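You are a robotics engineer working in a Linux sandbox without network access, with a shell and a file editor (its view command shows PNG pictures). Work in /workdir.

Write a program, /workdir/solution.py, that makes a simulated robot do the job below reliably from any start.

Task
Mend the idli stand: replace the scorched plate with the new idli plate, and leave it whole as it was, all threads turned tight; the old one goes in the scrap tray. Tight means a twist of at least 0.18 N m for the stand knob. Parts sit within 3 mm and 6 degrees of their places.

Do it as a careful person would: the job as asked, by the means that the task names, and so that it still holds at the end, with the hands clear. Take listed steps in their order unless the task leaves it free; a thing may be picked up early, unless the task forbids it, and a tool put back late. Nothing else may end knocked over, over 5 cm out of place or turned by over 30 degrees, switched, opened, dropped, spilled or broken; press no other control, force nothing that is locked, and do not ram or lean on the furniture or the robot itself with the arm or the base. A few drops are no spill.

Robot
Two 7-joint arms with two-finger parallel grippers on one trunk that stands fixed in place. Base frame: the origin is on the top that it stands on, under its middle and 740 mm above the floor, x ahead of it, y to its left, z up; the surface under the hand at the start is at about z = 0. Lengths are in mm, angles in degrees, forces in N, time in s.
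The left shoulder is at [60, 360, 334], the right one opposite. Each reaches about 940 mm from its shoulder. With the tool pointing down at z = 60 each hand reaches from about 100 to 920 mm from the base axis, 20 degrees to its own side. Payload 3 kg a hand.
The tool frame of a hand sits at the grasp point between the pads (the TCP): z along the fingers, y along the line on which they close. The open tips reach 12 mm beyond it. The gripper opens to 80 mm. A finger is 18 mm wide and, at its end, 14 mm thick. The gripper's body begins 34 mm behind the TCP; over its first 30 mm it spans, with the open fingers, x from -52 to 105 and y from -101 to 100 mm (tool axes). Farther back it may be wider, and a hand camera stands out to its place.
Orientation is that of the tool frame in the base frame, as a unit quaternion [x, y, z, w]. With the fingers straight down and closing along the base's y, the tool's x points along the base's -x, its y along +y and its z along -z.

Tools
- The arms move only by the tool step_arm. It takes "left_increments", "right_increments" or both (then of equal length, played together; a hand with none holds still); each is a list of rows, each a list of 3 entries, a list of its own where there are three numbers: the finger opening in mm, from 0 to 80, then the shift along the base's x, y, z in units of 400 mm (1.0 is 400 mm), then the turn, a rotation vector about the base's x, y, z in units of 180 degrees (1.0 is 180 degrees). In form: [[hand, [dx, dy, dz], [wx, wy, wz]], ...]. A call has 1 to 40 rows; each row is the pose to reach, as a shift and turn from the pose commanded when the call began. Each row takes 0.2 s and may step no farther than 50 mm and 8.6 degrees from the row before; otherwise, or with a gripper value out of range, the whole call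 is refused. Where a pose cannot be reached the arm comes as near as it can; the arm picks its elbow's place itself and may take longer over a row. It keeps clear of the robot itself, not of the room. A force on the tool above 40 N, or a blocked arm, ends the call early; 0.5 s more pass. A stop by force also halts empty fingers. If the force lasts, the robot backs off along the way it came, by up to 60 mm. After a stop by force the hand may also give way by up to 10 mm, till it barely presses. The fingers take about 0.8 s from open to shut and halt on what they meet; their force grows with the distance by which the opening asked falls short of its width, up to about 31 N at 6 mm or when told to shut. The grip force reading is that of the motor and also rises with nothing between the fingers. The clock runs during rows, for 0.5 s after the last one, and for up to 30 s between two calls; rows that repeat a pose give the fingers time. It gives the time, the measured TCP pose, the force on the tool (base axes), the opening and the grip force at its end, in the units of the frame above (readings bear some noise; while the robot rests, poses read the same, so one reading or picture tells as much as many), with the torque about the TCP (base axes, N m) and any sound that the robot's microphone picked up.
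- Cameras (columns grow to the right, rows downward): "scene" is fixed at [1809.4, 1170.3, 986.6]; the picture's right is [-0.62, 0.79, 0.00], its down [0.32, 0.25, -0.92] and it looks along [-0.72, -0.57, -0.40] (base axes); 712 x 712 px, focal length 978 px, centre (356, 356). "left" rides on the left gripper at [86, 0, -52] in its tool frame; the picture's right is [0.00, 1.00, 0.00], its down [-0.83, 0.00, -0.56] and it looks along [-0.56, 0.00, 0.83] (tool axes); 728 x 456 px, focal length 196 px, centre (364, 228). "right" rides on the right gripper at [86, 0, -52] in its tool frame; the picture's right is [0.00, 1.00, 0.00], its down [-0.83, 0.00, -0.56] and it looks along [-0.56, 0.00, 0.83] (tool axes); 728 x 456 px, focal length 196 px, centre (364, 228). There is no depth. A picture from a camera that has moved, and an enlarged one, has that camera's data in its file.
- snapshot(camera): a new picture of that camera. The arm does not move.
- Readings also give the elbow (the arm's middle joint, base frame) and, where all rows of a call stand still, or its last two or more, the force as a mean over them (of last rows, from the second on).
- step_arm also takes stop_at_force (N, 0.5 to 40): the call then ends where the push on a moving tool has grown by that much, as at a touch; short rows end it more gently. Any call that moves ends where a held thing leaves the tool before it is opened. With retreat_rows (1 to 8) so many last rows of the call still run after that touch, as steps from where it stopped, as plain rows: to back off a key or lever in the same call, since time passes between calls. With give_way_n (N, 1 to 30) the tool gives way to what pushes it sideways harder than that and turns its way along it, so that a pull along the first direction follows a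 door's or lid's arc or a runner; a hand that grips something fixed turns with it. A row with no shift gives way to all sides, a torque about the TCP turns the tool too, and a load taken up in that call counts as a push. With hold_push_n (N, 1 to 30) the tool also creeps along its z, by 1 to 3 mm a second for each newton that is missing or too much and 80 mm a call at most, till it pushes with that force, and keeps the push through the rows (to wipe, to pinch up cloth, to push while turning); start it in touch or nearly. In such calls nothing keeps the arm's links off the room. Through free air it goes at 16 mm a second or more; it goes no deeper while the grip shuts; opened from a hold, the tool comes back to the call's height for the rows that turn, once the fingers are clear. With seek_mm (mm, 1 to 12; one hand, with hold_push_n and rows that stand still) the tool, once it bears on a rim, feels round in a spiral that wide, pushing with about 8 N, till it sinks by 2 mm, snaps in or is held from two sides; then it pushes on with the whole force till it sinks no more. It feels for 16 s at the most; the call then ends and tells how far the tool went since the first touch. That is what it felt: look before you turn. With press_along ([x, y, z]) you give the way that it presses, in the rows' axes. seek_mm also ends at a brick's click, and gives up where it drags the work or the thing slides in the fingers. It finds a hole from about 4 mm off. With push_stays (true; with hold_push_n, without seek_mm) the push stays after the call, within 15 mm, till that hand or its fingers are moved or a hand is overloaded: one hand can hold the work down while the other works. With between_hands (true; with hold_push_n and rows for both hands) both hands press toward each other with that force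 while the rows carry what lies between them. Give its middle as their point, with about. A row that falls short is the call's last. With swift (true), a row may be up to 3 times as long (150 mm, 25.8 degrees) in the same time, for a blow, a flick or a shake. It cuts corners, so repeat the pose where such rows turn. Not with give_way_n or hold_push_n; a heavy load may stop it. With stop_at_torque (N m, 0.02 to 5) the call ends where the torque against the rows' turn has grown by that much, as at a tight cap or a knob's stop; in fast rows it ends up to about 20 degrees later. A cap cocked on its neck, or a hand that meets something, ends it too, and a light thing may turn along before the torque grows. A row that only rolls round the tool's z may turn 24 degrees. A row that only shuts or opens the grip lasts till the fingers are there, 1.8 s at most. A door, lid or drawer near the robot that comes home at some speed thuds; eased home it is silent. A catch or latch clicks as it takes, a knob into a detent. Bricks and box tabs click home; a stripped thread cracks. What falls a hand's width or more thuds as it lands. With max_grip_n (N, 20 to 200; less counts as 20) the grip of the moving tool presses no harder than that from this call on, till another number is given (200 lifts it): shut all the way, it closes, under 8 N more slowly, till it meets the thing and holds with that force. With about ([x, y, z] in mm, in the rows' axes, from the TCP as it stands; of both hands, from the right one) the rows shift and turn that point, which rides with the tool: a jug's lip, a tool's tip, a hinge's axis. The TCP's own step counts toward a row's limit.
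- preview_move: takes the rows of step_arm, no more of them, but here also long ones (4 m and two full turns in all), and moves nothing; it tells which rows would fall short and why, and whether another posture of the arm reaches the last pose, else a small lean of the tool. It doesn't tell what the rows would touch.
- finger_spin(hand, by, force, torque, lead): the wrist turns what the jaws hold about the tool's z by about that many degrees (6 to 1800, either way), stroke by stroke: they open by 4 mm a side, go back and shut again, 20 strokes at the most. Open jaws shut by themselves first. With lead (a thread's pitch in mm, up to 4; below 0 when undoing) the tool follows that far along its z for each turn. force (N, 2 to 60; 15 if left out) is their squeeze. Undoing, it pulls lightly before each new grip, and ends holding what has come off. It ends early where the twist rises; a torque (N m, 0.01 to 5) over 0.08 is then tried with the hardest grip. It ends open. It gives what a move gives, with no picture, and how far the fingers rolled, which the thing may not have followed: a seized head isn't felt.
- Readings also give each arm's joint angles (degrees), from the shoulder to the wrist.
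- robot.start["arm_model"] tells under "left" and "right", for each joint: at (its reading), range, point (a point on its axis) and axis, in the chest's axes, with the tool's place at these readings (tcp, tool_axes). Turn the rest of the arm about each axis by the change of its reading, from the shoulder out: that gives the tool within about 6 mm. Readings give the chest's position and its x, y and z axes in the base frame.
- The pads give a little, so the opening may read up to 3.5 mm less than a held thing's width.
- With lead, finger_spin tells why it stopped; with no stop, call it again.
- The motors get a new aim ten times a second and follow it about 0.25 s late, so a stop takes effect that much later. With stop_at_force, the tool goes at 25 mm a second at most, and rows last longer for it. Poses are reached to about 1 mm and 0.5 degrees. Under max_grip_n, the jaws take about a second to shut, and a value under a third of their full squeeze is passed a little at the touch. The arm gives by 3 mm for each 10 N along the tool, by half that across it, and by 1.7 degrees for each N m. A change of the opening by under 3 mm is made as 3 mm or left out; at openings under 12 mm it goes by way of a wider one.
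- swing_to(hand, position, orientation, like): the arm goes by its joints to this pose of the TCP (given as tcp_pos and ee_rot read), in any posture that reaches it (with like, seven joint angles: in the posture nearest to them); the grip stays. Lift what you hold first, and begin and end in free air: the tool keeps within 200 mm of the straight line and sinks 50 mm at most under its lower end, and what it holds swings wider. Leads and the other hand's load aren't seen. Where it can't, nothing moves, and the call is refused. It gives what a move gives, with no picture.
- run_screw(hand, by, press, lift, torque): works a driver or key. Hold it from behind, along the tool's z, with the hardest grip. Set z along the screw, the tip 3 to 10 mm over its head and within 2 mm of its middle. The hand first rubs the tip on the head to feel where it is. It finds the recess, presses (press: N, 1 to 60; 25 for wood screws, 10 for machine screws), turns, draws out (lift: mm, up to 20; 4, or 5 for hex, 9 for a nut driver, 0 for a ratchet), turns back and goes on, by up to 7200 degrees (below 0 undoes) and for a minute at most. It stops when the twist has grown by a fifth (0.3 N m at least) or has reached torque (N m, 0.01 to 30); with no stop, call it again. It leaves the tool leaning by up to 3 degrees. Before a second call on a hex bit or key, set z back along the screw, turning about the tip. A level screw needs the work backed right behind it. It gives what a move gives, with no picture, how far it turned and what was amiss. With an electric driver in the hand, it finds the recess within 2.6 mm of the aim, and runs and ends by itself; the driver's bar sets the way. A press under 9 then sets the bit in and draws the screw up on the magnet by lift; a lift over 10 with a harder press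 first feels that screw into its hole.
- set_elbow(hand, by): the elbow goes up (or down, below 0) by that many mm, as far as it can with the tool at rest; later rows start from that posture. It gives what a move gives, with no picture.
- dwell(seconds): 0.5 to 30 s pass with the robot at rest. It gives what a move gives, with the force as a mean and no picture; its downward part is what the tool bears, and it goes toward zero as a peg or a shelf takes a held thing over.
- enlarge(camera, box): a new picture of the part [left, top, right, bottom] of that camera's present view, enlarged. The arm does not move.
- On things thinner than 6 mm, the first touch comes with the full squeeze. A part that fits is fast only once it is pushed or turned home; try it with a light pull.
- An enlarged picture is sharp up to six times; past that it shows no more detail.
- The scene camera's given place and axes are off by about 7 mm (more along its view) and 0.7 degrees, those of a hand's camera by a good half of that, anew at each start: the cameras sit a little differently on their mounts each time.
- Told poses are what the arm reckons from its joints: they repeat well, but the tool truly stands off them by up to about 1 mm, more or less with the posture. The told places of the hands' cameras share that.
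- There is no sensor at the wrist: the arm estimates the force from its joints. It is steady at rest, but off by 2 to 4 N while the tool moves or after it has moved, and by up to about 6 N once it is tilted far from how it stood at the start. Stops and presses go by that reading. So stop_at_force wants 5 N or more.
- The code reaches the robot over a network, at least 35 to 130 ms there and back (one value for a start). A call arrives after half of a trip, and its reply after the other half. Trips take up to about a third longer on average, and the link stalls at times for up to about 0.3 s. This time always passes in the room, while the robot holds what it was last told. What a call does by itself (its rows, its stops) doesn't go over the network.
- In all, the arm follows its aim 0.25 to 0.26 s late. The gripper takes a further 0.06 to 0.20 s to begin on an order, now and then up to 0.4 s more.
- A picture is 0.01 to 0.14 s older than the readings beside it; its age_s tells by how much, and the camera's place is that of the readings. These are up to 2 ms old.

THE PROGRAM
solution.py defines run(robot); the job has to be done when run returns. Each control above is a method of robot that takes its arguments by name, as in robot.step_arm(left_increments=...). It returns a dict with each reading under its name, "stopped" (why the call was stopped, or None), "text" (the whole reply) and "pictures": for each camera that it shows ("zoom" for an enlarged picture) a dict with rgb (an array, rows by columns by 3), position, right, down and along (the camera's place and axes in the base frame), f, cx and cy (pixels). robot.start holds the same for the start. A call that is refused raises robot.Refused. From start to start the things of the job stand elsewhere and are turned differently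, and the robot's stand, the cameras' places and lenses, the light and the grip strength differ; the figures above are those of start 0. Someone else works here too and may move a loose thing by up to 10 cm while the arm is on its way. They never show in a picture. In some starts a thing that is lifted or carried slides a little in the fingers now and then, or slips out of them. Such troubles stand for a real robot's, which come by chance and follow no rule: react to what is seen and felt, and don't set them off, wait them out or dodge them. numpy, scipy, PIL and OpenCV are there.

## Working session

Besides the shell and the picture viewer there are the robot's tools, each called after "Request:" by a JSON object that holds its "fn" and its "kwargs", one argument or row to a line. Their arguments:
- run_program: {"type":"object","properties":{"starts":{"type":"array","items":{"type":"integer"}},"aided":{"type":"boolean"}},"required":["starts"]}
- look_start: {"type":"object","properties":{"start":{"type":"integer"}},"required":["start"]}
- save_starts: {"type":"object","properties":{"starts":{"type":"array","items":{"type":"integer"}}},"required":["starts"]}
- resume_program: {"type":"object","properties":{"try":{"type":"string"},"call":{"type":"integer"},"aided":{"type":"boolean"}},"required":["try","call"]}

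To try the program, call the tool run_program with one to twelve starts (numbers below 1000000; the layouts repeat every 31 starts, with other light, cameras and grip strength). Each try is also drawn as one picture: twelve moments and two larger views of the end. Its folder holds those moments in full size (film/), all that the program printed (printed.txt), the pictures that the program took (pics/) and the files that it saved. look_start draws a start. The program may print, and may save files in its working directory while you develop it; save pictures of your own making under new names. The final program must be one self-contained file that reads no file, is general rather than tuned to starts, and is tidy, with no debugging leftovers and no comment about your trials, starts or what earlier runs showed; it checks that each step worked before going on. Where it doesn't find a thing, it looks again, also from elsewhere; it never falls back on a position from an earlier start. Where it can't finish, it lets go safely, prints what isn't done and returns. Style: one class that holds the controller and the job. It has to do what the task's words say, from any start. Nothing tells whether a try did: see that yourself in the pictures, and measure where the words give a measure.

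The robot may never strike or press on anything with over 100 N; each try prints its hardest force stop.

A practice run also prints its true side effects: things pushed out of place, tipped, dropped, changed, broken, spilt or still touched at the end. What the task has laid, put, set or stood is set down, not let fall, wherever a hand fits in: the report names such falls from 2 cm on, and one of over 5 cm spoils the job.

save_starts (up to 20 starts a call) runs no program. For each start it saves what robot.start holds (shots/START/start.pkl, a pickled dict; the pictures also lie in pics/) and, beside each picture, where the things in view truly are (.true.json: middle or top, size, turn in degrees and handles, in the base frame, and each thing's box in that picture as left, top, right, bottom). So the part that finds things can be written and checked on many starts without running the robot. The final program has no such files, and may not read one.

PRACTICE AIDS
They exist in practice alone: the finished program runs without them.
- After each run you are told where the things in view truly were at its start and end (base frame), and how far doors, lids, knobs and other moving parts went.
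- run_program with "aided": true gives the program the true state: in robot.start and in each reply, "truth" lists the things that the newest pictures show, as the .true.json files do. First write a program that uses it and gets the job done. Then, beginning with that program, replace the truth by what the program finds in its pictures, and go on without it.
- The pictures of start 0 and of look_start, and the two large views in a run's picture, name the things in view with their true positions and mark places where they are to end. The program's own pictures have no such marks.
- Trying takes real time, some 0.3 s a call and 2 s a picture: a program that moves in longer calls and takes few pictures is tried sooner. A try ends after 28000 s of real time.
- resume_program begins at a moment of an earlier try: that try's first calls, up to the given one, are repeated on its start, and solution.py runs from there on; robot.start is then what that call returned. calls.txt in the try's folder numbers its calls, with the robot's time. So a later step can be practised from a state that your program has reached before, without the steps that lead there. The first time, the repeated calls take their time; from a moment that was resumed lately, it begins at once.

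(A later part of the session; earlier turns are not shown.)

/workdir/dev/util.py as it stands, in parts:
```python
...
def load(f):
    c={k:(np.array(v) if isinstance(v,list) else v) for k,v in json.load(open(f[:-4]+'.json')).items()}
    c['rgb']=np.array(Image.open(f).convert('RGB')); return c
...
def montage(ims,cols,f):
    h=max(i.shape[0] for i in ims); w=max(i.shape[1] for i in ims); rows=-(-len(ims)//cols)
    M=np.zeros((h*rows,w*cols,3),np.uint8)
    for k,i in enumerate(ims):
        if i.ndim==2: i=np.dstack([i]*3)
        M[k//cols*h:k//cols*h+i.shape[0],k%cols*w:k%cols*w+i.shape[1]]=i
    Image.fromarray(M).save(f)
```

```bash
cd /workdir; grep -v twist runs/023_start9/log.txt | cut -c1-260 | sed -n 1,200p | tail -120
```

```text
 337  532.3 > recover
 344  542.6 . see_stand l -> 0 <176.8 155.2 0.0 y-0.0 t0.0> False q0.51
 344  542.6 . > search_plate
 350  548.3 TRUTH stand foot [174, 155, 82] y-126 t0 | idli plate [283, 327, 21] y-100 t0 | idli plate [464, 604, 21] y-135 t0 | idli plate [150, 674, 21] y-91 t0 | idli plate [290, 534, 21] y-67 t0 | stand knob [394, 150, 13] y-71 t0 | ched plate [262, -141, 
 350  548.3 > restack
 354  553.6 . set_out l -> (<285.0 327.7 42.7 y-15.0 t42.0>,<176.8 155.2 63.0 y-41.6 t42.0>) [ 27 -20  27 155  14  85   1]
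 355  553.6 . see_stand l -> None <176.8 155.2 0.0 y-0.0 t0.0> False q0.06
 356  553.6 . see_stand l -> 0 <176.3 155.1 0.0 y-0.0 t0.0> False q0.54
 358  559.2 . see_lying l new plate 110 -> <283.8 327.8 1.8 y50.0 t0.7> q0.55
 361  562.3 . see_lying l new plate 20 -> <283.5 327.6 0.5 y50.5 t0.2> q0.71
 366  569.1 . close_on l new plate 21.50 -> None <285.2 327.4 40.9 y-14.9 t42.3> 20.0 37.3
 370  574.3 . see_held l -> <-25.4 0.9 31.7 y179.3 t42.6> q0.68 <282.6 328.7 179.1 y165.9 t0.3>
 373  578.7 . see_held l -> <-25.1 1.0 31.9 y179.3 t42.4> q0.69 <176.2 155.3 179.5 y144.2 t0.4>
 381  588.3 . thread l <178.0 152.6 58.5 y-37.1 t42.4> 134 -> None <178.1 152.9 183.6 y-36.9 t42.6> 20.0 37.4
 387  600.1 . see_stand l -> 1 <176.6 155.1 17.9 y23.9 t0.4> False q0.76
 388  600.1 TRUTH stand foot [175, 154, 82] y-126 t0 | idli plate [175, 154, 39] y-126 t0 | idli plate [464, 604, 21] y-135 t0 | idli plate [150, 674, 21] y-91 t0 | idli plate [290, 534, 21] y-67 t0 | stand knob [394, 150, 13] y-71 t0 | ched plate [262, -141, 
 388  600.1 > restack
 393  606.6 . set_out l -> (<464.9 605.5 42.2 y-90.0 t42.0>,<176.6 155.1 93.0 y-21.5 t42.0>) [ 28 -21  19 158  21  84  11]
 394  606.6 . see_stand l -> 1 <176.7 155.2 18.3 y23.8 t0.3> False q0.78
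 396  613.4 . see_lying l plate 2 110 -> <464.6 605.6 1.2 y135.2 t5.0> q0.42
 399  617.3 . see_lying l plate 2 20 -> <464.8 605.5 0.1 y135.3 t0.2> q0.65
 407  627.0 . close_on l plate 2 21.50 -> None <464.4 602.6 39.0 y-90.3 t42.2> 20.0 36.8
 411  632.2 . see_held l -> <-23.8 1.0 30.9 y143.1 t42.5> q0.57 <465.8 606.2 181.0 y135.2 t0.1>
 415  643.3 . see_held l -> <-24.1 0.6 30.5 y143.2 t42.4> q0.57 <177.5 154.9 180.7 y-156.1 t0.3>
 423  652.9 . thread l <178.9 153.6 86.8 y-21.6 t42.4> 104 -> None <178.7 153.9 182.3 y-21.6 t42.2> 20.0 37.2
 425  657.3 . STOP step_arm left [178.9, 153.5, 86.8] F [-0.2, -0.9, 2.6] M [-0.07, -0.71, -0.04] w 20.0 stopped in row 5 (left hand): the force on the tool changed by as much as was asked; the commanded pose now li {}
 429  663.6 . see_stand l -> 2 <177.7 155.1 48.2 y83.8 t0.2> False q0.73
 430  663.6 TRUTH stand foot [176, 155, 82] y-126 t0 | idli plate [176, 155, 39] y-126 t0 | idli plate [177, 154, 69] y-66 t0 | idli plate [150, 674, 21] y-91 t0 | idli plate [290, 534, 21] y-67 t0 | stand knob [394, 150, 13] y-71 t0 | ched plate [262, -141, 2
 430  663.6 > restack
 435  670.7 . set_out l -> (<151.0 674.7 42.1 y-15.0 t42.0>,<177.6 155.1 123.0 y-49.9 t42.0>) [ -1 -31  58 153  21  90 -16]
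 436  670.7 . see_stand l -> 2 <177.7 155.1 48.1 y83.9 t0.2> False q0.75
 438  677.1 . see_lying l plate 3 110 -> <151.7 675.6 1.7 y58.7 t4.2> q0.35
 441  681.0 . see_lying l plate 3 20 -> <150.7 674.7 0.1 y58.7 t0.2> q0.57
 446  687.8 . close_on l plate 3 21.50 -> None <151.6 674.4 38.1 y-15.0 t42.0> 21.5 37.5
 450  693.0 . see_held l -> <-24.2 0.6 29.2 y-68.4 t42.1> q0.69 <150.4 675.1 182.0 y58.6 t0.2>
 454  703.8 . see_held l -> <-23.9 1.2 29.6 y-68.5 t42.1> q0.65 <178.5 155.8 182.1 y23.8 t0.2>
 462  713.6 . thread l <178.2 152.8 116.0 y-49.8 t42.1> 74 -> None <178.3 152.7 181.4 y-50.1 t42.4> 21.5 36.7
 464  716.6 . STOP step_arm left [178.7, 152.9, 116.0] F [2.8, -2.3, 4.0] M [-0.13, -0.31, -0.19] w 21.5 stopped in row 6 (left hand): the force on the tool changed by as much as was asked; the commanded pose now li {}
 468  722.9 . see_stand l -> 3 <178.1 155.2 78.1 y23.6 t0.2> False q0.72
 469  722.9 TRUTH stand foot [177, 154, 82] y-126 t0 | idli plate [177, 154, 39] y-126 t0 | idli plate [178, 153, 69] y-66 t0 | idli plate [177, 154, 99] y-127 t0 | idli plate [290, 534, 21] y-67 t0 | stand knob [394, 150, 13] y-71 t0 | ched plate [262, -141, 
 469  722.9 > restack
 474  729.9 . set_out l -> (<290.4 534.7 42.6 y-30.0 t42.0>,<178.0 155.1 153.0 y-29.3 t42.0>) [ 18 -22  32 156  21  86   5]
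 475  729.9 . see_stand l -> 3 <178.1 154.6 78.1 y23.5 t0.2> False q0.71
 477  734.4 . see_lying l plate 4 110 -> <290.1 534.8 1.4 y82.6 t0.6> q0.52
 480  737.5 . see_lying l plate 4 20 -> <290.0 535.0 0.3 y83.1 t0.1> q0.62
 488  747.0 . close_on l plate 4 21.50 -> None <291.8 533.9 38.5 y-30.0 t41.6> 20.9 37.3
 492  752.2 . see_held l -> <-23.9 0.9 30.4 y-119.4 t41.6> q0.57 <289.8 536.1 181.4 y82.8 t0.5>
 495  759.4 . see_held l -> <-23.9 0.8 30.1 y-119.4 t41.9> q0.57 <178.5 155.1 181.8 y83.9 t0.5>
 500  766.5 . thread l <179.7 152.9 146.4 y-28.9 t41.9> 44 -> None <179.8 152.8 181.0 y-28.8 t42.3> 20.9 37.1
 502  768.2 . STOP step_arm left [180.1, 153.1, 146.4] F [0.4, -2.6, 1.5] M [0.17, -0.38, -0.09] w 20.9 stopped in row 6 (left hand): the force on the tool changed by as much as was asked; the commanded pose now li {}
 506  774.0 . see_stand l -> 4 <178.5 154.7 108.1 y83.5 t0.2> False q0.71
 507  774.0 TRUTH stand foot [177, 154, 82] y-126 t0 | idli plate [177, 154, 39] y-126 t0 | idli plate [178, 153, 69] y-66 t0 | idli plate [177, 154, 99] y-127 t0 | idli plate [178, 154, 129] y-67 t0 | stand knob [394, 150, 13] y-71 t0 | ched plate [262, -141,
 507  774.0 > put_knob_on
 513  787.0 . set_out r -> (<394.3 151.2 17.0 y-45.0 t0.0>,<178.4 154.7 167.0 y-15.0 t0.0>) [ 58   6  19 130  -2  45  94]
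 514  787.0 . see_stand r -> 4 <178.2 154.6 108.2 y83.3 t0.3> False q0.91
 518  791.6 . see_lying r knob 110 -> <393.7 151.7 0.0 y-0.0 t0.0> q0.91
 521  794.4 . see_lying r knob 20 -> <393.7 151.4 0.0 y-0.0 t0.0> q0.91
 530  805.2 . close_on r knob 28.60 -> None <393.6 151.4 16.9 y-44.8 t0.3> 29.6 36.6
 535  814.7 . see_stand r -> 4 <178.1 154.4 108.2 y83.3 t0.3> False q0.87
 536  814.7 . see_knob_height r -> 181.25
 544  822.2 . STOP step_arm right [178.0, 154.5, 181.3] F [-3.1, -0.7, 0.9] M [-0.04, -0.12, 0.12] w 29.6 stopped in row 5 (right hand): the force on the tool changed by as much as was asked; the commanded pose now l {}
 553  831.3 . STOP step_arm right [179.7, 154.9, 181.5] F [-3.0, -0.3, -0.8] M [-0.11, -0.19, 0.13] w 29.6 stopped in row 4 (right hand): the force on the tool changed by as much as was asked; the commanded pose now l {}
 562  840.3 . STOP step_arm right [178.7, 155.6, 181.4] F [-3.1, -0.9, -0.8] M [0.13, -0.27, 0.04] w 29.6 stopped in row 4 (right hand): the force on the tool changed by as much as was asked; the commanded pose now l {}
 571  849.3 . STOP step_arm right [177.6, 155.7, 181.4] F [-1.6, -0.9, -2.4] M [0.11, -0.02, 0.16] w 29.6 stopped in row 4 (right hand): the force on the tool changed by as much as was asked; the commanded pose now l {}
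 580  858.2 . STOP step_arm right [175.5, 153.9, 172.9] F [-3.7, -0.2, 0.7] M [0.02, -0.06, 0.18] w 29.3 stopped in row 7 (right hand): the force on the tool changed by as much as was asked; the commanded pose now l {}
 580  860.2 . thread r <178.0 154.3 165.1 y-15.0 t0.0> 14 -> None <175.5 153.9 172.9 y-14.7 t0.2> 29.3 37.3
 581  860.2 . see_knob_height r -> 155.50
 585  864.1 TRUTH stand foot [177, 154, 82] y-126 t0 | idli plate [177, 154, 39] y-126 t0 | idli plate [177, 153, 69] y-66 t0 | idli plate [177, 154, 99] y-127 t0 | idli plate [177, 154, 129] y-67 t0 | stand knob [177, 154, 169] y-44 t0 | ched plate [262, -141
 585  864.1 > tighten
 590  871.8 . set_out r -> (<178.0 154.3 167.0 y60.0 t0.0>,<178.0 154.3 167.0 y60.0 t0.0>) [ 69   5   8 130  -1  45  18]
 591  871.8 . see_stand r -> 4 <178.0 153.8 108.1 y83.2 t0.2> False q0.81
 605  888.4 . see_stand r -> 4 <177.7 155.6 108.2 y81.9 t0.3> False q0.74
 611  897.7 . see_stand r -> 4 <177.7 156.3 108.0 y81.1 t0.3> False q0.75
 617  907.1 . see_stand r -> 4 <178.1 157.6 108.2 y80.4 t0.2> False q0.73
 623  916.3 . see_stand r -> 4 <178.2 158.1 108.2 y80.0 t0.2> False q0.72
 629  926.0 . see_stand r -> 4 <178.4 158.6 108.1 y80.0 t0.2> False q0.72
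 635  934.7 . see_stand r -> 4 <179.0 159.9 108.1 y79.1 t0.3> False q0.76
 641  943.3 . see_stand r -> 4 <179.2 161.1 108.2 y78.1 t0.3> False q0.70
 647  952.4 . see_stand r -> 4 <179.6 161.8 108.2 y77.7 t0.3> False q0.72
 653  961.9 . see_stand r -> 4 <179.7 162.5 108.1 y77.6 t0.2> False q0.71
 659  970.5 . see_stand r -> 4 <180.5 163.1 108.0 y77.5 t0.3> False q0.72
 665  979.1 . see_stand r -> 4 <180.8 163.9 108.5 y77.8 t0.2> False q0.70
 671  988.3 . see_stand r -> 4 <181.0 165.2 108.2 y76.6 t0.3> False q0.68
 677  997.1 . see_stand r -> 4 <181.3 166.1 108.1 y76.2 t0.2> False q0.70
 683 1006.1 . see_stand r -> 4 <181.9 166.7 108.2 y76.3 t0.2> False q0.71
 689 1012.7 . see_stand r -> 4 <183.8 167.4 107.9 y76.5 t0.2> False q0.62
 691 1014.0 . see_stand r -> 4 <183.8 167.6 107.8 y76.6 t0.1> False q0.68
 693 1015.3 . see_stand r -> 4 <183.6 167.5 108.1 y76.6 t0.2> False q0.73
 695 1016.5 . see_stand r -> 4 <183.5 167.6 108.0 y76.6 t0.1> False q0.69
 697 1017.9 . see_stand r -> 4 <183.4 167.7 107.9 y76.5 t0.2> False q0.73
 699 1019.2 . see_stand r -> 4 <183.3 167.6 108.0 y76.5 t0.2> False q0.73
 701 1020.5 . see_stand r -> 4 <183.3 167.9 108.0 y76.4 t0.2> False q0.72
 703 1021.8 . see_stand r -> 4 <183.2 169.0 108.1 y71.4 t0.3> False q0.67
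 704 1021.8 . see_knob_height r -> 148.75
 706 1023.0 . see_stand r -> 4 <183.0 169.0 108.0 y71.3 t0.2> False q0.70
 708 1024.1 . see_stand r -> 4 <183.3 169.0 108.1 y71.3 t0.3> False q0.67
 710 1025.4 . see_stand r -> 4 <184.3 169.7 108.0 y59.1 t0.2> False q0.72
 711 1025.4 . see_knob_height r -> 148.50
 713 1026.6 . see_stand r -> 4 <184.3 169.9 107.9 y59.0 t0.2> False q0.67
 715 1027.7 . see_stand r -> 4 <184.3 169.7 108.1 y58.7 t0.3> False q0.70
 719 1032.6 TRUTH stand foot [183, 169, 82] y-150 t0 | idli plate [184, 169, 39] y-151 t0 | idli plate [184, 169, 69] y-91 t0 | idli plate [184, 170, 99] y-151 t0 | idli plate [184, 169, 129] y-91 t0 | stand knob [183, 169, 163] y-115 t0 | ched plate [262, -14
 720 1032.6 EXTRA {'right hand out of reach, approached as far as the arm can': 'row 3 (row 3: the arm would meet the other arm; short by 24.0 mm and 0.0 degrees)'}
 720 1034.0             ~~~~~~^^
  File "solution.py", line 1216, in mend
    self.park(hand)
    ~~~~~~~~~^^^^^^
  File "solution.py", line 234, in park
    if apart(self.tcp(hand), goal) > 20 and not self.swing(hand, goal):
                                                ~~~~~~~~~~^^^^^^^^^^^^
  File "solution.py", line 221, in swing
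    self.lift(HIGH)
    ~~~~~~~~~^^^^^^
  File "solution.py", line 200, in lift
    return self.move(at_height(self.tcp(self.hand), z), **options)
           ~~~~~~~~~^^^^^^^^^^^^^^^^^^^^^^^^^^^^^^^^^^^^^^^^^^^^^^
  File "solution.py", line 187, in move
    raise RuntimeError('the %s hand fell short of its goal' % hand)
RuntimeError: the right hand fell short of its goal

 720 1034.0 time_s: 1034.0 | left_tcp_pos: [279.9, 739.8, 500.3] | left_ee_rot: [-0.5, 0.866, 0.001, 0.002] | left_wrist_force: [-0.4, -0.1, 0.0] | left_moment: [0.0, -0.11, 0.09] | left_gripper_width: 80.0 | left_gripper_force: 0.0 | left_joint angles: [-57.2
```

```bash
cd /workdir; python - <<'E'
import pickle,numpy as np
L=pickle.load(open('dev/layouts.pkl','rb'))
for i,l in enumerate(L[:31]): print(i,l, 'd=%.0f'%np.hypot(l['stand'][0]-l['new'][0],l['stand'][1]-l['new'][1]))
E
ls runs/023_start9/pics | head -30;  ls runs/023_start9/pics | wc -l
```

```text
0 {'stand': [372.0, -166.0], 'new': [221.0, -155.0, 21.0], 'tray': [196.0, 125.0], 'leaf': None} d=151
1 {'stand': [258.0, 187.0], 'new': [358.0, 203.0, 21.0], 'tray': [237.0, -123.0], 'leaf': ([651.0, 0.0], -99.0)} d=101
2 {'stand': [322.0, -223.0], 'new': [260.0, -318.0, 24.0], 'tray': [188.0, 70.0], 'leaf': None} d=113
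3 {'stand': [369.0, 232.0], 'new': [245.0, 368.0, 21.0], 'tray': [270.0, -13.0], 'leaf': ([660.0, 242.0], -85.0)} d=184
4 {'stand': [132.0, -186.0], 'new': [252.0, -2.0, 21.0], 'tray': [311.0, -436.0], 'leaf': ([648.0, -247.0], -83.0)} d=220
5 {'stand': [236.0, 135.0], 'new': [337.0, 285.0, 21.0], 'tray': [273.0, -131.0], 'leaf': ([649.0, 159.0], -97.0)} d=181
6 {'stand': [157.0, 178.0], 'new': [265.0, 414.0, 21.0], 'tray': [288.0, -79.0], 'leaf': ([605.0, 23.0], -80.0)} d=260
7 {'stand': [214.0, 120.0], 'new': [257.0, 241.0, 23.0], 'tray': [242.0, -149.0], 'leaf': ([619.0, -65.0], -85.0)} d=128
8 {'stand': [359.0, 176.0], 'new': [242.0, 323.0, 21.0], 'tray': [298.0, -146.0], 'leaf': ([653.0, 180.0], -87.0)} d=188
9 {'stand': [163.0, 147.0], 'new': [358.0, 357.0, 21.0], 'tray': [260.0, -141.0], 'leaf': ([603.0, 44.0], -93.0)} d=287
10 {'stand': [270.0, 24.0], 'new': [414.0, 283.0, 21.0], 'tray': [259.0, -218.0], 'leaf': ([655.0, -40.0], -84.0)} d=296
11 {'stand': [323.0, 164.0], 'new': [389.0, 333.0, 21.0], 'tray': [187.0, -61.0], 'leaf': ([636.0, 253.0], -96.0)} d=181
12 {'stand': [394.0, 87.0], 'new': [359.0, 315.0, 21.0], 'tray': [386.0, -179.0], 'leaf': ([648.0, 62.0], -98.0)} d=231
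13 {'stand': [321.0, 104.0], 'new': [345.0, 268.0, 21.0], 'tray': [301.0, -154.0], 'leaf': ([659.0, 3.0], -98.0)} d=166
14 {'stand': [327.0, 170.0], 'new': [243.0, 323.0, 21.0], 'tray': [330.0, -95.0], 'leaf': ([608.0, -22.0], -75.0)} d=175
15 {'stand': [333.0, 160.0], 'new': [412.0, 223.0, 27.0], 'tray': [186.0, -125.0], 'leaf': ([628.0, -108.0], -106.0)} d=101
16 {'stand': [329.0, 85.0], 'new': [230.0, 220.0, 21.0], 'tray': [353.0, -223.0], 'leaf': ([575.0, 177.0], -99.0)} d=167
17 {'stand': [386.0, 272.0], 'new': [382.0, 403.0, 24.0], 'tray': [319.0, -102.0], 'leaf': ([641.0, 249.0], -91.0)} d=131
18 {'stand': [226.0, -209.0], 'new': [272.0, -361.0, 21.0], 'tray': [299.0, 118.0], 'leaf': None} d=159
19 {'stand': [177.0, 146.0], 'new': [256.0, 401.0, 21.0], 'tray': [217.0, -109.0], 'leaf': ([593.0, 264.0], -94.0)} d=267
20 {'stand': [320.0, 144.0], 'new': [226.0, 248.0, 21.0], 'tray': [299.0, -125.0], 'leaf': ([629.0, 197.0], -86.0)} d=140
21 {'stand': [358.0, 295.0], 'new': [294.0, 444.0, 21.0], 'tray': [304.0, 5.0], 'leaf': ([622.0, 175.0], -100.0)} d=162
22 {'stand': [391.0, 388.0], 'new': [260.0, 457.0, 21.0], 'tray': [344.0, -3.0], 'leaf': ([656.0, 236.0], -82.0)} d=148
23 {'stand': [363.0, 197.0], 'new': [292.0, 335.0, 21.0], 'tray': [377.0, -65.0], 'leaf': ([666.0, 215.0], -95.0)} d=155
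24 {'stand': [361.0, 207.0], 'new': [301.0, 394.0, 21.0], 'tray': [208.0, -83.0], 'leaf': ([617.0, 180.0], -81.0)} d=196
25 {'stand': [337.0, 159.0], 'new': [262.0, 356.0, 21.0], 'tray': [228.0, -99.0], 'leaf': ([632.0, 76.0], -74.0)} d=211
26 {'stand': [158.0, 164.0], 'new': [337.0, 288.0, 21.0], 'tray': [295.0, -114.0], 'leaf': ([591.0, 86.0], -99.0)} d=218
27 {'stand': [225.0, 187.0], 'new': [315.0, 406.0, 21.0], 'tray': [268.0, -116.0], 'leaf': ([632.0, 131.0], -103.0)} d=237
28 {'stand': [312.0, 192.0], 'new': [268.0, 308.0, 28.0], 'tray': [311.0, -195.0], 'leaf': ([540.0, 167.0], -94.0)} d=124
29 {'stand': [249.0, 240.0], 'new': [226.0, 408.0, 21.0], 'tray': [255.0, -83.0], 'leaf': ([607.0, 179.0], -86.0)} d=170
30 {'stand': [64.0, 171.0], 'new': [220.0, 276.0, 21.0], 'tray': [259.0, -240.0], 'leaf': ([599.0, 10.0], -96.0)} d=188
000_left.json
000_left.png
000_right.json
000_right.png
000_scene.json
000_scene.png
006_left.json
006_left.png
010_right.json
010_right.png
014_zoom.json
014_zoom.png
017_zoom.json
017_zoom.png
022_zoom.json
022_zoom.png
028_zoom.json
028_zoom.png
034_zoom.json
034_zoom.png
041_zoom.json
041_zoom.png
046_zoom.json
046_zoom.png
052_zoom.json
052_zoom.png
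058_zoom.json
058_zoom.png
064_zoom.json
064_zoom.png
276
```

```bash
cd /workdir; grep -v twist runs/023_start9/log.txt | cut -c1-260 | grep -n -B8 -A3 '! restack'; grep -v twist runs/023_start11/log.txt | cut -c1-260 | grep -n -B8 -A3 '! restack'; ls runs/023_start9/pics | grep -E '^33'; cat runs/023_start11/printed.txt
```

```text
71- 319  507.6 . see_held l -> <-31.5 0.9 38.2 y-82.0 t42.2> q0.62 <262.6 -140.3 170.6 y24.0 t0.1>
72- 321  510.1 . STOP step_arm left [263.7, -142.6, 53.0] F [0.9, 0.2, -0.3] M [-0.14, -0.19, 0.11] w 21.5 stopped in row 9 (left hand): the force on the tool changed by as much as was asked; the commanded pose now li {}
73- 325  517.7 . see_lying l scorched plate 25 -> <263.9 -140.3 4.0 y24.2 t0.2> q0.75
74- 326  517.7 TRUTH stand foot [174, 155, 82] y-126 t0 | idli plate [358, 357, 21] y-100 t0 | idli plate [464, 604, 21] y-135 t0 | idli plate [150, 674, 21] y-91 t0 | idli plate [290, 534, 21] y-67 t0 | stand knob [394, 150, 13] y-71 t0 | ched plate [262, -141, 
75- 326  517.7 > restack
76- 331  526.0 . set_out l -> (<359.9 358.1 42.5 y-60.0 t42.0>,<174.9 155.3 63.0 y-86.6 t42.0>) [ 39 -22  32 156  -3  82 -20]
77- 332  526.0 . see_stand l -> 0 <176.6 155.4 0.0 y-0.0 t0.0> False q0.49
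78- 334  529.2 . see_lying l new plate 110 -> <359.6 358.1 1.9 y49.7 t1.0> q0.54
79: 337  532.3 . ! restack RuntimeError('the new plate is not where it was') at ['restack', 'fetch_from_table', 'see_lying'] <360.9 355.1 102.5 y-59.8 t42.2> 79.8
80- 337  532.3 > recover
81- 344  542.6 . see_stand l -> 0 <176.8 155.2 0.0 y-0.0 t0.0> False q0.51
82- 344  542.6 . > search_plate
72- 308  476.5 . STOP step_arm left [186.3, -63.7, 57.4] F [0.7, -2.7, 1.2] M [-0.06, 0.36, 0.04] w 19.4 stopped in row 8 (left hand): the force on the tool changed by as much as was asked; the commanded pose now li {}
73- 309  478.7 . STOP step_arm left [186.2, -63.6, 57.4] F [0.2, -2.5, 2.4] M [-0.07, 0.3, -0.01] w 19.4 stopped in row 2 (left hand): the force on the tool changed by as much as was asked; the commanded pose now li {}
74- 313  484.6 . see_lying l scorched plate 25 -> <185.7 -62.4 3.9 y75.4 t0.2> q0.96
75- 314  484.6 TRUTH stand foot [337, 175, 82] y-82 t0 | idli plate [389, 333, 21] y-79 t0 | idli plate [466, 571, 21] y-22 t0 | idli plate [396, -200, 21] y-79 t0 | idli plate [291, 501, 21] y-16 t0 | stand knob [429, -60, 13] y0 t0 | ched plate [186, -62, 25] y
76- 314  484.6 > restack
77- 319  492.1 . set_out l -> (<388.2 332.0 42.0 y60.0 t42.0>,<336.0 174.7 63.0 y57.6 t42.0>) [ -1 -19  17 159  50  67  40]
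78- 320  492.1 . see_stand l -> 0 <335.4 173.0 0.0 y-0.0 t0.0> False q0.60
79- 322  494.2 . see_lying l new plate 110 -> <388.4 331.9 0.3 y71.1 t0.4> q0.94
80: 325  497.1 . ! restack RuntimeError('the new plate is not where it was') at ['restack', 'fetch_from_table', 'see_lying'] <389.5 333.9 100.4 y60.0 t41.9> 80.0
81- 325  497.1 > recover
82- 332  506.9 . see_stand l -> 0 <336.5 174.2 0.0 y-0.0 t0.0> False q0.58
83- 332  506.9 . > search_plate
334_zoom.json
334_zoom.png
335_left.json
335_left.png
restack: the new plate is not where it was
done, twist 0.52
```

```bash
cd /workdir; grep TRUTH runs/023_start11/log.txt | sed -n '7,10p' | cut -c1-330; echo; grep -v twist runs/023_start6/log.txt | cut -c1-280 | tail -42 | head -34;  echo; grep -v twist runs/023_start8/log.txt | cut -c1-300 | grep -B4 -A3 -E 'EXTRA|!'
```

```text
 314  484.6 TRUTH stand foot [337, 175, 82] y-82 t0 | idli plate [389, 333, 21] y-79 t0 | idli plate [466, 571, 21] y-22 t0 | idli plate [396, -200, 21] y-79 t0 | idli plate [291, 501, 21] y-16 t0 | stand knob [429, -60, 13] y0 t0 | ched plate [186, -62, 25] y-75 t0
 338  512.6 TRUTH stand foot [337, 175, 82] y-82 t0 | idli plate [449, 357, 21] y-80 t0 | idli plate [466, 571, 21] y-22 t0 | idli plate [396, -200, 21] y-79 t0 | idli plate [291, 501, 21] y-16 t0 | stand knob [429, -60, 13] y0 t0 | ched plate [186, -62, 25] y-75 t0
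 383  580.4 TRUTH stand foot [337, 175, 82] y-82 t0 | idli plate [337, 175, 39] y-82 t0 | idli plate [466, 571, 21] y-22 t0 | idli plate [396, -200, 21] y-79 t0 | idli plate [291, 501, 21] y-16 t0 | stand knob [429, -60, 13] y0 t0 | ched plate [186, -62, 25] y-75 t0
 421  632.8 TRUTH stand foot [337, 175, 82] y-82 t0 | idli plate [337, 175, 39] y-82 t0 | idli plate [337, 175, 69] y-22 t0 | idli plate [396, -200, 21] y-79 t0 | idli plate [291, 501, 21] y-16 t0 | stand knob [429, -60, 13] y0 t0 | ched plate [186, -62, 25] y-75 t0

 152  219.6 . see_stand r -> 4 <166.5 175.3 108.1 y85.7 t0.1> False q0.63
 158  228.4 . see_stand r -> 4 <168.0 175.1 108.1 y86.9 t0.2> False q0.66
 164  236.9 . see_stand r -> 4 <168.5 174.8 108.1 y86.8 t0.3> False q0.66
 166  238.9 . EXTRA {'right hand out of reach, approached as far as the arm can': 'row 2 (row 2: the arm would meet the other arm; short by 22.0 mm and 0.0 degrees)'}
 166  240.1 . ! loosen RuntimeError('the right hand fell short of its goal') at ['loosen', 'release', 'lift', 'move'] <168.2 175.2 179.8 y165.5 t0.4> 79.9
 166  240.1 > recover
 168  240.8 . EXTRA {'right hand out of reach, approached as far as the arm can': 'row 1 (row 1: the arm would meet the other arm; short by 10.0 mm and 0.0 degrees)'}
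 168  241.6 . ! recover RuntimeError('the right hand fell short of its goal') at ['recover', 'let_go', 'release', 'lift', 'move'] <168.2 175.3 179.8 y165.5 t0.4> 79.9
 168  241.6 > recover
 170  242.3 . EXTRA {'right hand out of reach, approached as far as the arm can': 'row 1 (row 1: the arm would meet the other arm; short by 10.0 mm and 0.0 degrees)'}
 170  243.1 . ! recover RuntimeError('the right hand fell short of its goal') at ['recover', 'let_go', 'release', 'lift', 'move'] <168.1 175.3 179.8 y165.5 t0.4> 79.9
 170  243.1 > recover
 172  243.9 . EXTRA {'right hand out of reach, approached as far as the arm can': 'row 1 (row 1: the arm would meet the other arm; short by 10.0 mm and 0.0 degrees)'}
 172  244.7 . ! recover RuntimeError('the right hand fell short of its goal') at ['recover', 'let_go', 'release', 'lift', 'move'] <168.2 175.3 179.8 y165.5 t0.4> 79.9
 172  244.7 > recover
 174  245.4 . EXTRA {'right hand out of reach, approached as far as the arm can': 'row 1 (row 1: the arm would meet the other arm; short by 10.0 mm and 0.0 degrees)'}
 174  246.2 . ! recover RuntimeError('the right hand fell short of its goal') at ['recover', 'let_go', 'release', 'lift', 'move'] <168.2 175.3 179.8 y165.5 t0.4> 79.9
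 174  246.2 > recover
 176  247.0 . EXTRA {'right hand out of reach, approached as far as the arm can': 'row 1 (row 1: the arm would meet the other arm; short by 10.0 mm and 0.0 degrees)'}
 176  247.7 . ! recover RuntimeError('the right hand fell short of its goal') at ['recover', 'let_go', 'release', 'lift', 'move'] <168.2 175.3 179.8 y165.5 t0.4> 79.9
 176  247.7 > recover
 178  248.5 . EXTRA {'right hand out of reach, approached as far as the arm can': 'row 1 (row 1: the arm would meet the other arm; short by 10.0 mm and 0.0 degrees)'}
 178  249.3 . ! recover RuntimeError('the right hand fell short of its goal') at ['recover', 'let_go', 'release', 'lift', 'move'] <168.2 175.3 179.8 y165.5 t0.4> 79.9
 179  249.3 EXTRA {'right hand out of reach, approached as far as the arm can': 'row 1 (row 1: the arm would meet the other arm; short by 10.0 mm and 0.0 degrees)'}
 179  250.1             ~~~~~~^^
  File "solution.py", line 1216, in mend
    self.park(hand)
    ~~~~~~~~~^^^^^^
  File "solution.py", line 234, in park
    if apart(self.tcp(hand), goal) > 20 and not self.swing(hand, goal):
                                                ~~~~~~~~~~^^^^^^^^^^^^
  File "solution.py", line 221, in swing
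    self.lift(HIGH)
    ~~~~~~~~~^^^^^^

 190  271.8 TRUTH stand foot [377, 195, 82] y38 t0 | idli plate [242, 323, 21] y-115 t0 | idli plate [377, 196, 69] y104 t0 | idli plate [377, 195, 99] y45 t0 | idli plate [377, 196, 129] y105 t0 | stand knob [466, 10, 13] y100 t0 | ched plate [377, 195, 39] y51 t0
 190  271.8 > unstack
 195  281.4 . set_out r -> (<377.3 195.4 150.0 y60.0 t42.0>,<150.0 115.0 38.2 y60.0 t42.0>) [ 67  22   9 106   8  93  14]
 199  285.0 . see_stand r -> 4 <377.3 195.6 108.0 y15.4 t0.0> False q0.89
 200  285.0 . EXTRA {'right hand out of reach, approached as far as the arm can': 'row 1 (row 1: the arm is stretched; short by 3.0 mm and 0.0 degrees)'}
 209  296.3 . grip_top r -> None <378.4 197.3 146.0 y59.8 t42.1> 20.0 35.9
 212  302.7 . see_held r -> <-23.8 0.4 29.8 y36.0 t42.0> q0.68 <376.4 193.4 181.7 y15.3 t0.3>
 213  302.7 . EXTRA {'right hand out of reach, approached as far as the arm can': 'row 9 (row 9: the arm would meet the other arm; short by 7.0 mm and 0.0 degrees)'}
 213  305.2 . ! unstack RuntimeError('the right hand fell short of its goal') at ['unstack', 'lay_plate', 'move'] <226.8 153.5 220.8 y59.9 t42.1> 20.0
 213  305.2 > recover
 217  311.2 . STOP step_arm right [150.4, 115.1, 38.1] F [-0.2, 1.5, 0.9] M [-0.2, -0.25, 0.2] w 20.0 stopped in row 10 (right hand): the force on the tool changed by as much as was asked; the commanded pose now  {}
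 224  327.1 . see_stand r -> 3 <378.0 196.2 78.3 y74.9 t0.1> False q0.87
```

```bash
cd /workdir; python - <<'E'
import sys; sys.path.insert(0,'dev')
from util import *
ims=[cv2.resize(np.array(Image.open('shots/%d/pics/000_scene.png'%s).convert('RGB')),(356,356),interpolation=cv2.INTER_AREA) for s in range(31)]
for s,i in enumerate(ims): cv2.putText(i,str(s),(5,25),0,.9,(255,0,0),2)
montage(ims[:16],4,'/tmp/m1.png'); montage(ims[16:],4,'/tmp/m2.png')
E
ls runs/023_start6/film
```

```text
00_0s.png
01_20s.png
02_38s.png
03_60s.png
04_79s.png
05_101s.png
06_112s.png
07_134s.png
08_160s.png
09_189s.png
10_224s.png
11_250s.png
```

View /tmp/m1.png

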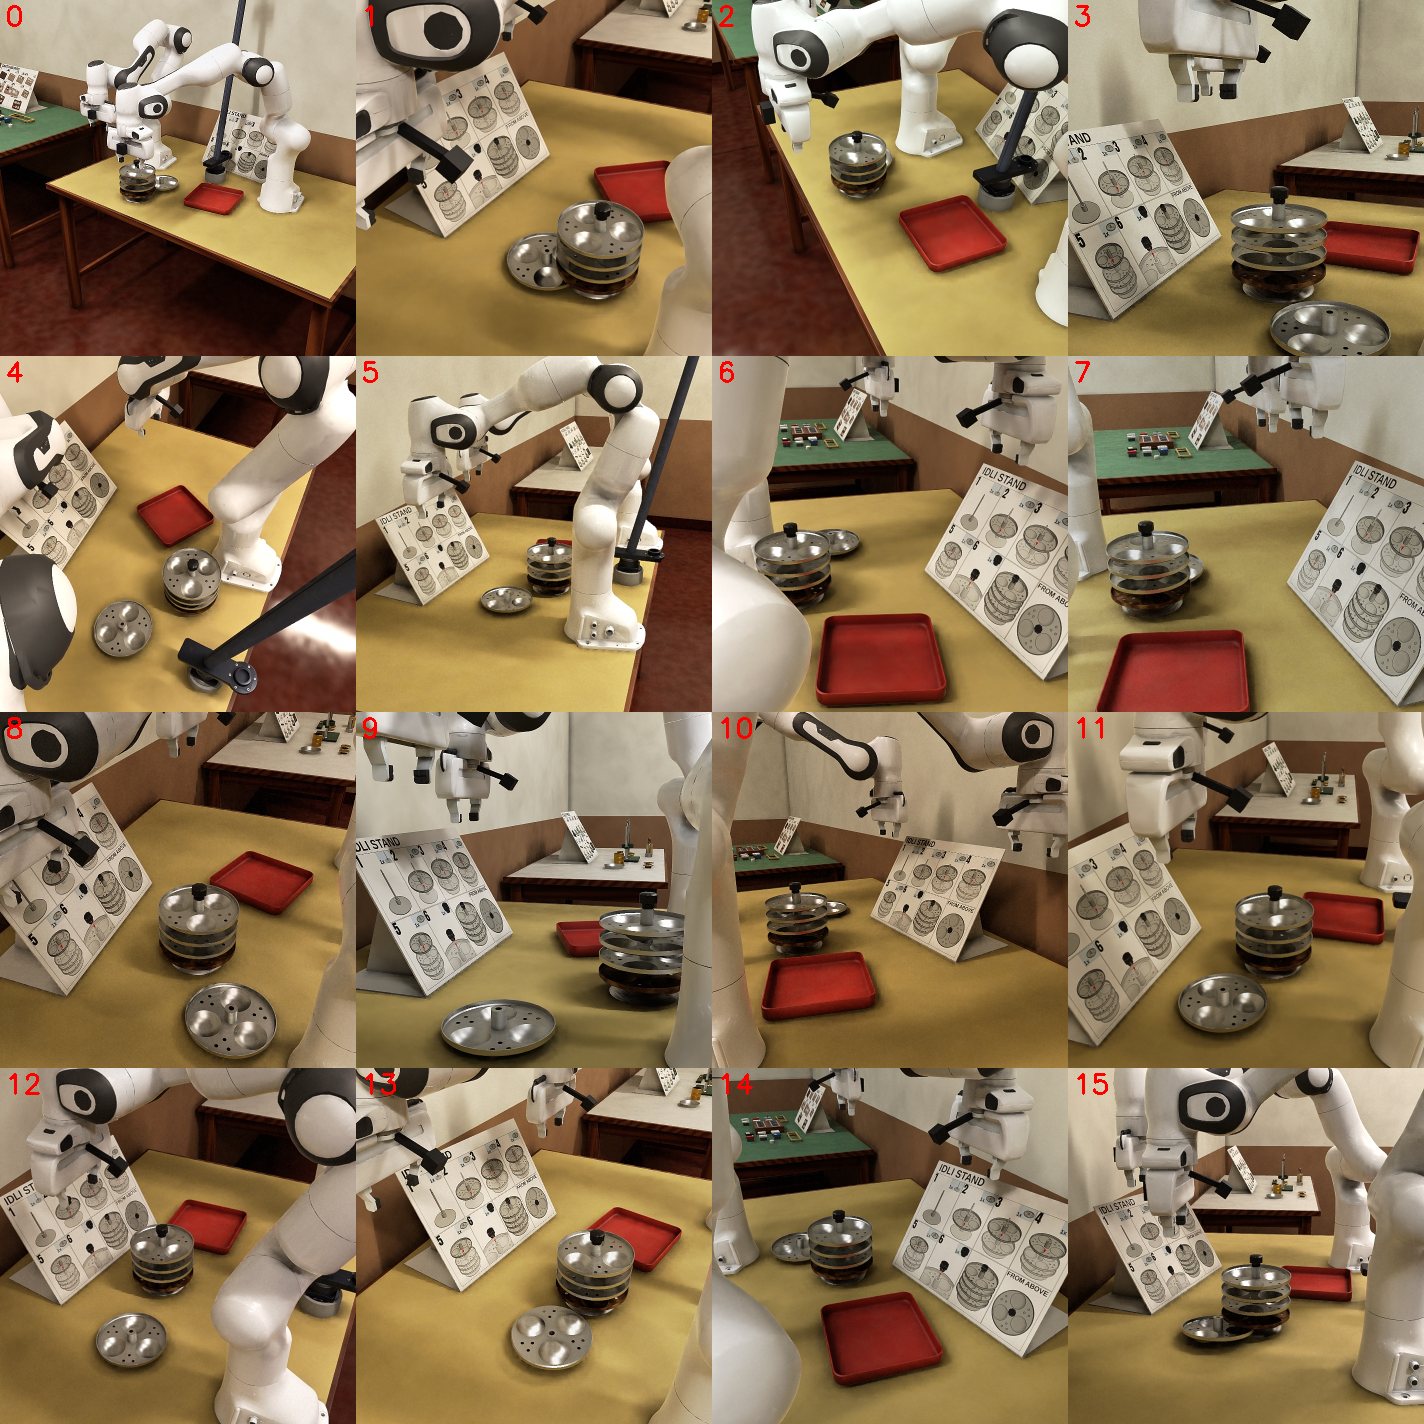

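View /tmp/m2.png

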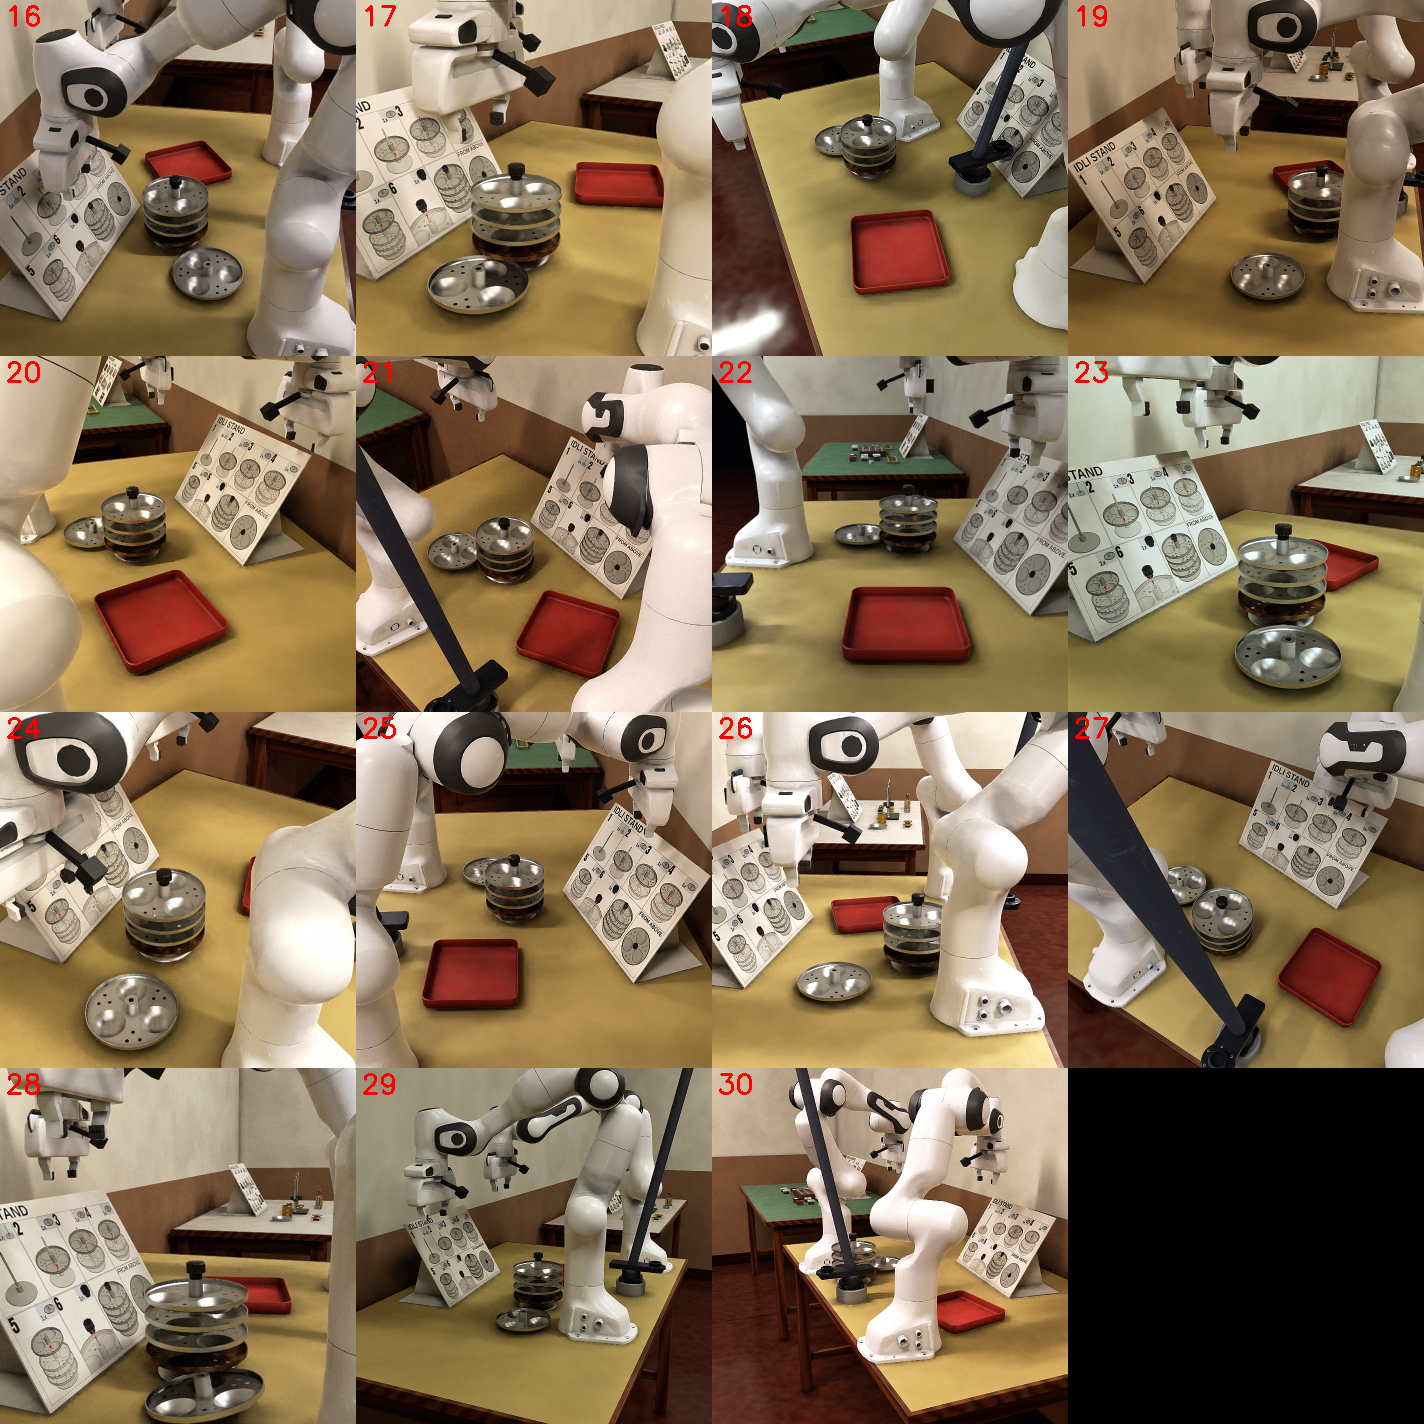

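```bash
cd /workdir; python - <<'E'
import sys; sys.path.insert(0,'dev')
from util import *
a=np.array(Image.open('runs/023_start6/film/11_250s.png').convert('RGB')); b=np.array(Image.open('runs/023_start9/film/11_1034s.png').convert('RGB'))
print(a.shape)
montage([a,b],2,'/tmp/m1.png')
E
tail -3 runs/023_start6/log.txt | cut -c1-1500; tail -1 runs/023_start9/log.txt | cut -c1-1500; grep set_out runs/023_start6/log.txt; python - <<'E'
import pickle
s=pickle.load(open('/workdir/shots/3/start.pkl','rb'))
import pprint; pprint.pprint(s['arm_model']['left'])
E
```

```text
(400, 640, 3)
RuntimeError: the right hand fell short of its goal

 179  250.1 time_s: 250.1 | left_tcp_pos: [280.2, 740.2, 499.9] | left_ee_rot: [-0.499, 0.867, -0.003, 0.0] | left_wrist_force: [-0.4, -0.6, -1.8] | left_moment: [0.08, 0.08, 0.01] | left_gripper_width: 79.9 | left_gripper_force: 0.1 | left_joint angles: [-57.8, -21.3, -1.8, 116.3, -0.4, 85.2, 0.4] | left_elbow: [38.0, 329.1, 658.0] | right_tcp_pos: [168.1, 175.3, 179.8] | right_ee_rot: [0.992, -0.126, 0.003, -0.001] | right_wrist_force: [-1.5, -0.9, 1.0] | right_moment: [-0.1, -0.16, 0.04] | right_gripper_width: 79.9 | right_gripper_force: 0.1 | right_joint angles: [31.4, 17.8, 47.5, 127.1, -20.0, 42.3, -72.9] | right_elbow: [156.0, -229.7, 618.0] | right hand out of reach, approached as far as the arm can: row 1 (row 1: the arm would meet the other arm; short by 10.0 mm and 0.0 degrees) | right joints allow a turn about the tool's z of: [130.0, 0.0] | chest position: [-0.1, -0.1, 334.0] | chest axes: [[1.0, 0.0, 0.0], [0.0, 1.0, 0.0], [0.0, 0.0, 1.0]]
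 720 1034.0 time_s: 1034.0 | left_tcp_pos: [279.9, 739.8, 500.3] | left_ee_rot: [-0.5, 0.866, 0.001, 0.002] | left_wrist_force: [-0.4, -0.1, 0.0] | left_moment: [0.0, -0.11, 0.09] | left_gripper_width: 80.0 | left_gripper_force: 0.0 | left_joint angles: [-57.2, -21.6, -2.2, 116.6, -0.8, 84.8, 0.8] | left_elbow: [36.0, 328.1, 658.0] | right_tcp_pos: [181.6, 166.4, 271.2] | right_ee_rot: [0.072, 0.997, 0.007, -0.002] | right_wrist_force: [-3.0, -0.2, -2.0] | right_moment: [-0.08, -0.22, -0.02] | right_gripper_width: 80.0 | right_gripper_force: 0.1 | right_joint angles: [54.6, 2.5, 22.5, 125.3, -0.8, 51.7, 85.7] | right_elbow: [86.8, -268.1, 646.0] | right hand out of reach, approached as far as the arm can: row 3 (row 3: the arm would meet the other arm; short by 24.0 mm and 0.0 degrees) | right joints allow a turn about the tool's z of: [20.0, 0.0] | chest position: [0.2, 0.2, 334.0] | chest axes: [[1.0, 0.0, 0.0], [0.0, 1.0, 0.0], [0.0, 0.0, 1.0]]
  61   99.5 . set_out r -> (<158.0 177.7 167.0 y90.0 t0.0>,<158.0 177.7 167.0 y90.0 t0.0>) [ 62   8  18 126  -4  46  -8]
{'at': [-25.99, -41.7, 1.82, 155.42, 1.43, 66.23, -25.09],
 'axis': [[0.0, 0.0, -1.0],
          [-0.4382, 0.8989, 0.0],
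          [0.598, 0.2915, -0.7466],
          [-0.4167, 0.9088, 0.0212],
          [-0.8286, -0.3892, 0.4024],
          [-0.4259, 0.9048, -0.0018],
          [-0.0014, 0.0013, 1.0]],
 'point': [[60.0, 360.0, 0.0],
           [60.0, 360.0, 0.0],
           [-129.0, 267.9, 236.0],
           [-72.5, 292.5, 290.8],
           [276.6, 454.4, 211.8],
           [276.6, 454.4, 211.8],
           [356.3, 491.7, 104.9]],
 'range': [[-164.0, 164.0],
           [-99.0, 99.0],
           [-164.0, 164.0],
           [6.0, 174.0],
           [-164.0, 164.0],
           [-33.0, 179.0],
           [-209.0, 119.0]],
 'slides': [False, False, False, False, False, False, False],
 'tcp': [356.5, 491.6, 4.9],
 'tool_axes': [[-1.0, -0.002, -0.0013],
               [-0.002, 1.0, -0.0013],
               [0.0014, -0.0013, -1.0]]}
```

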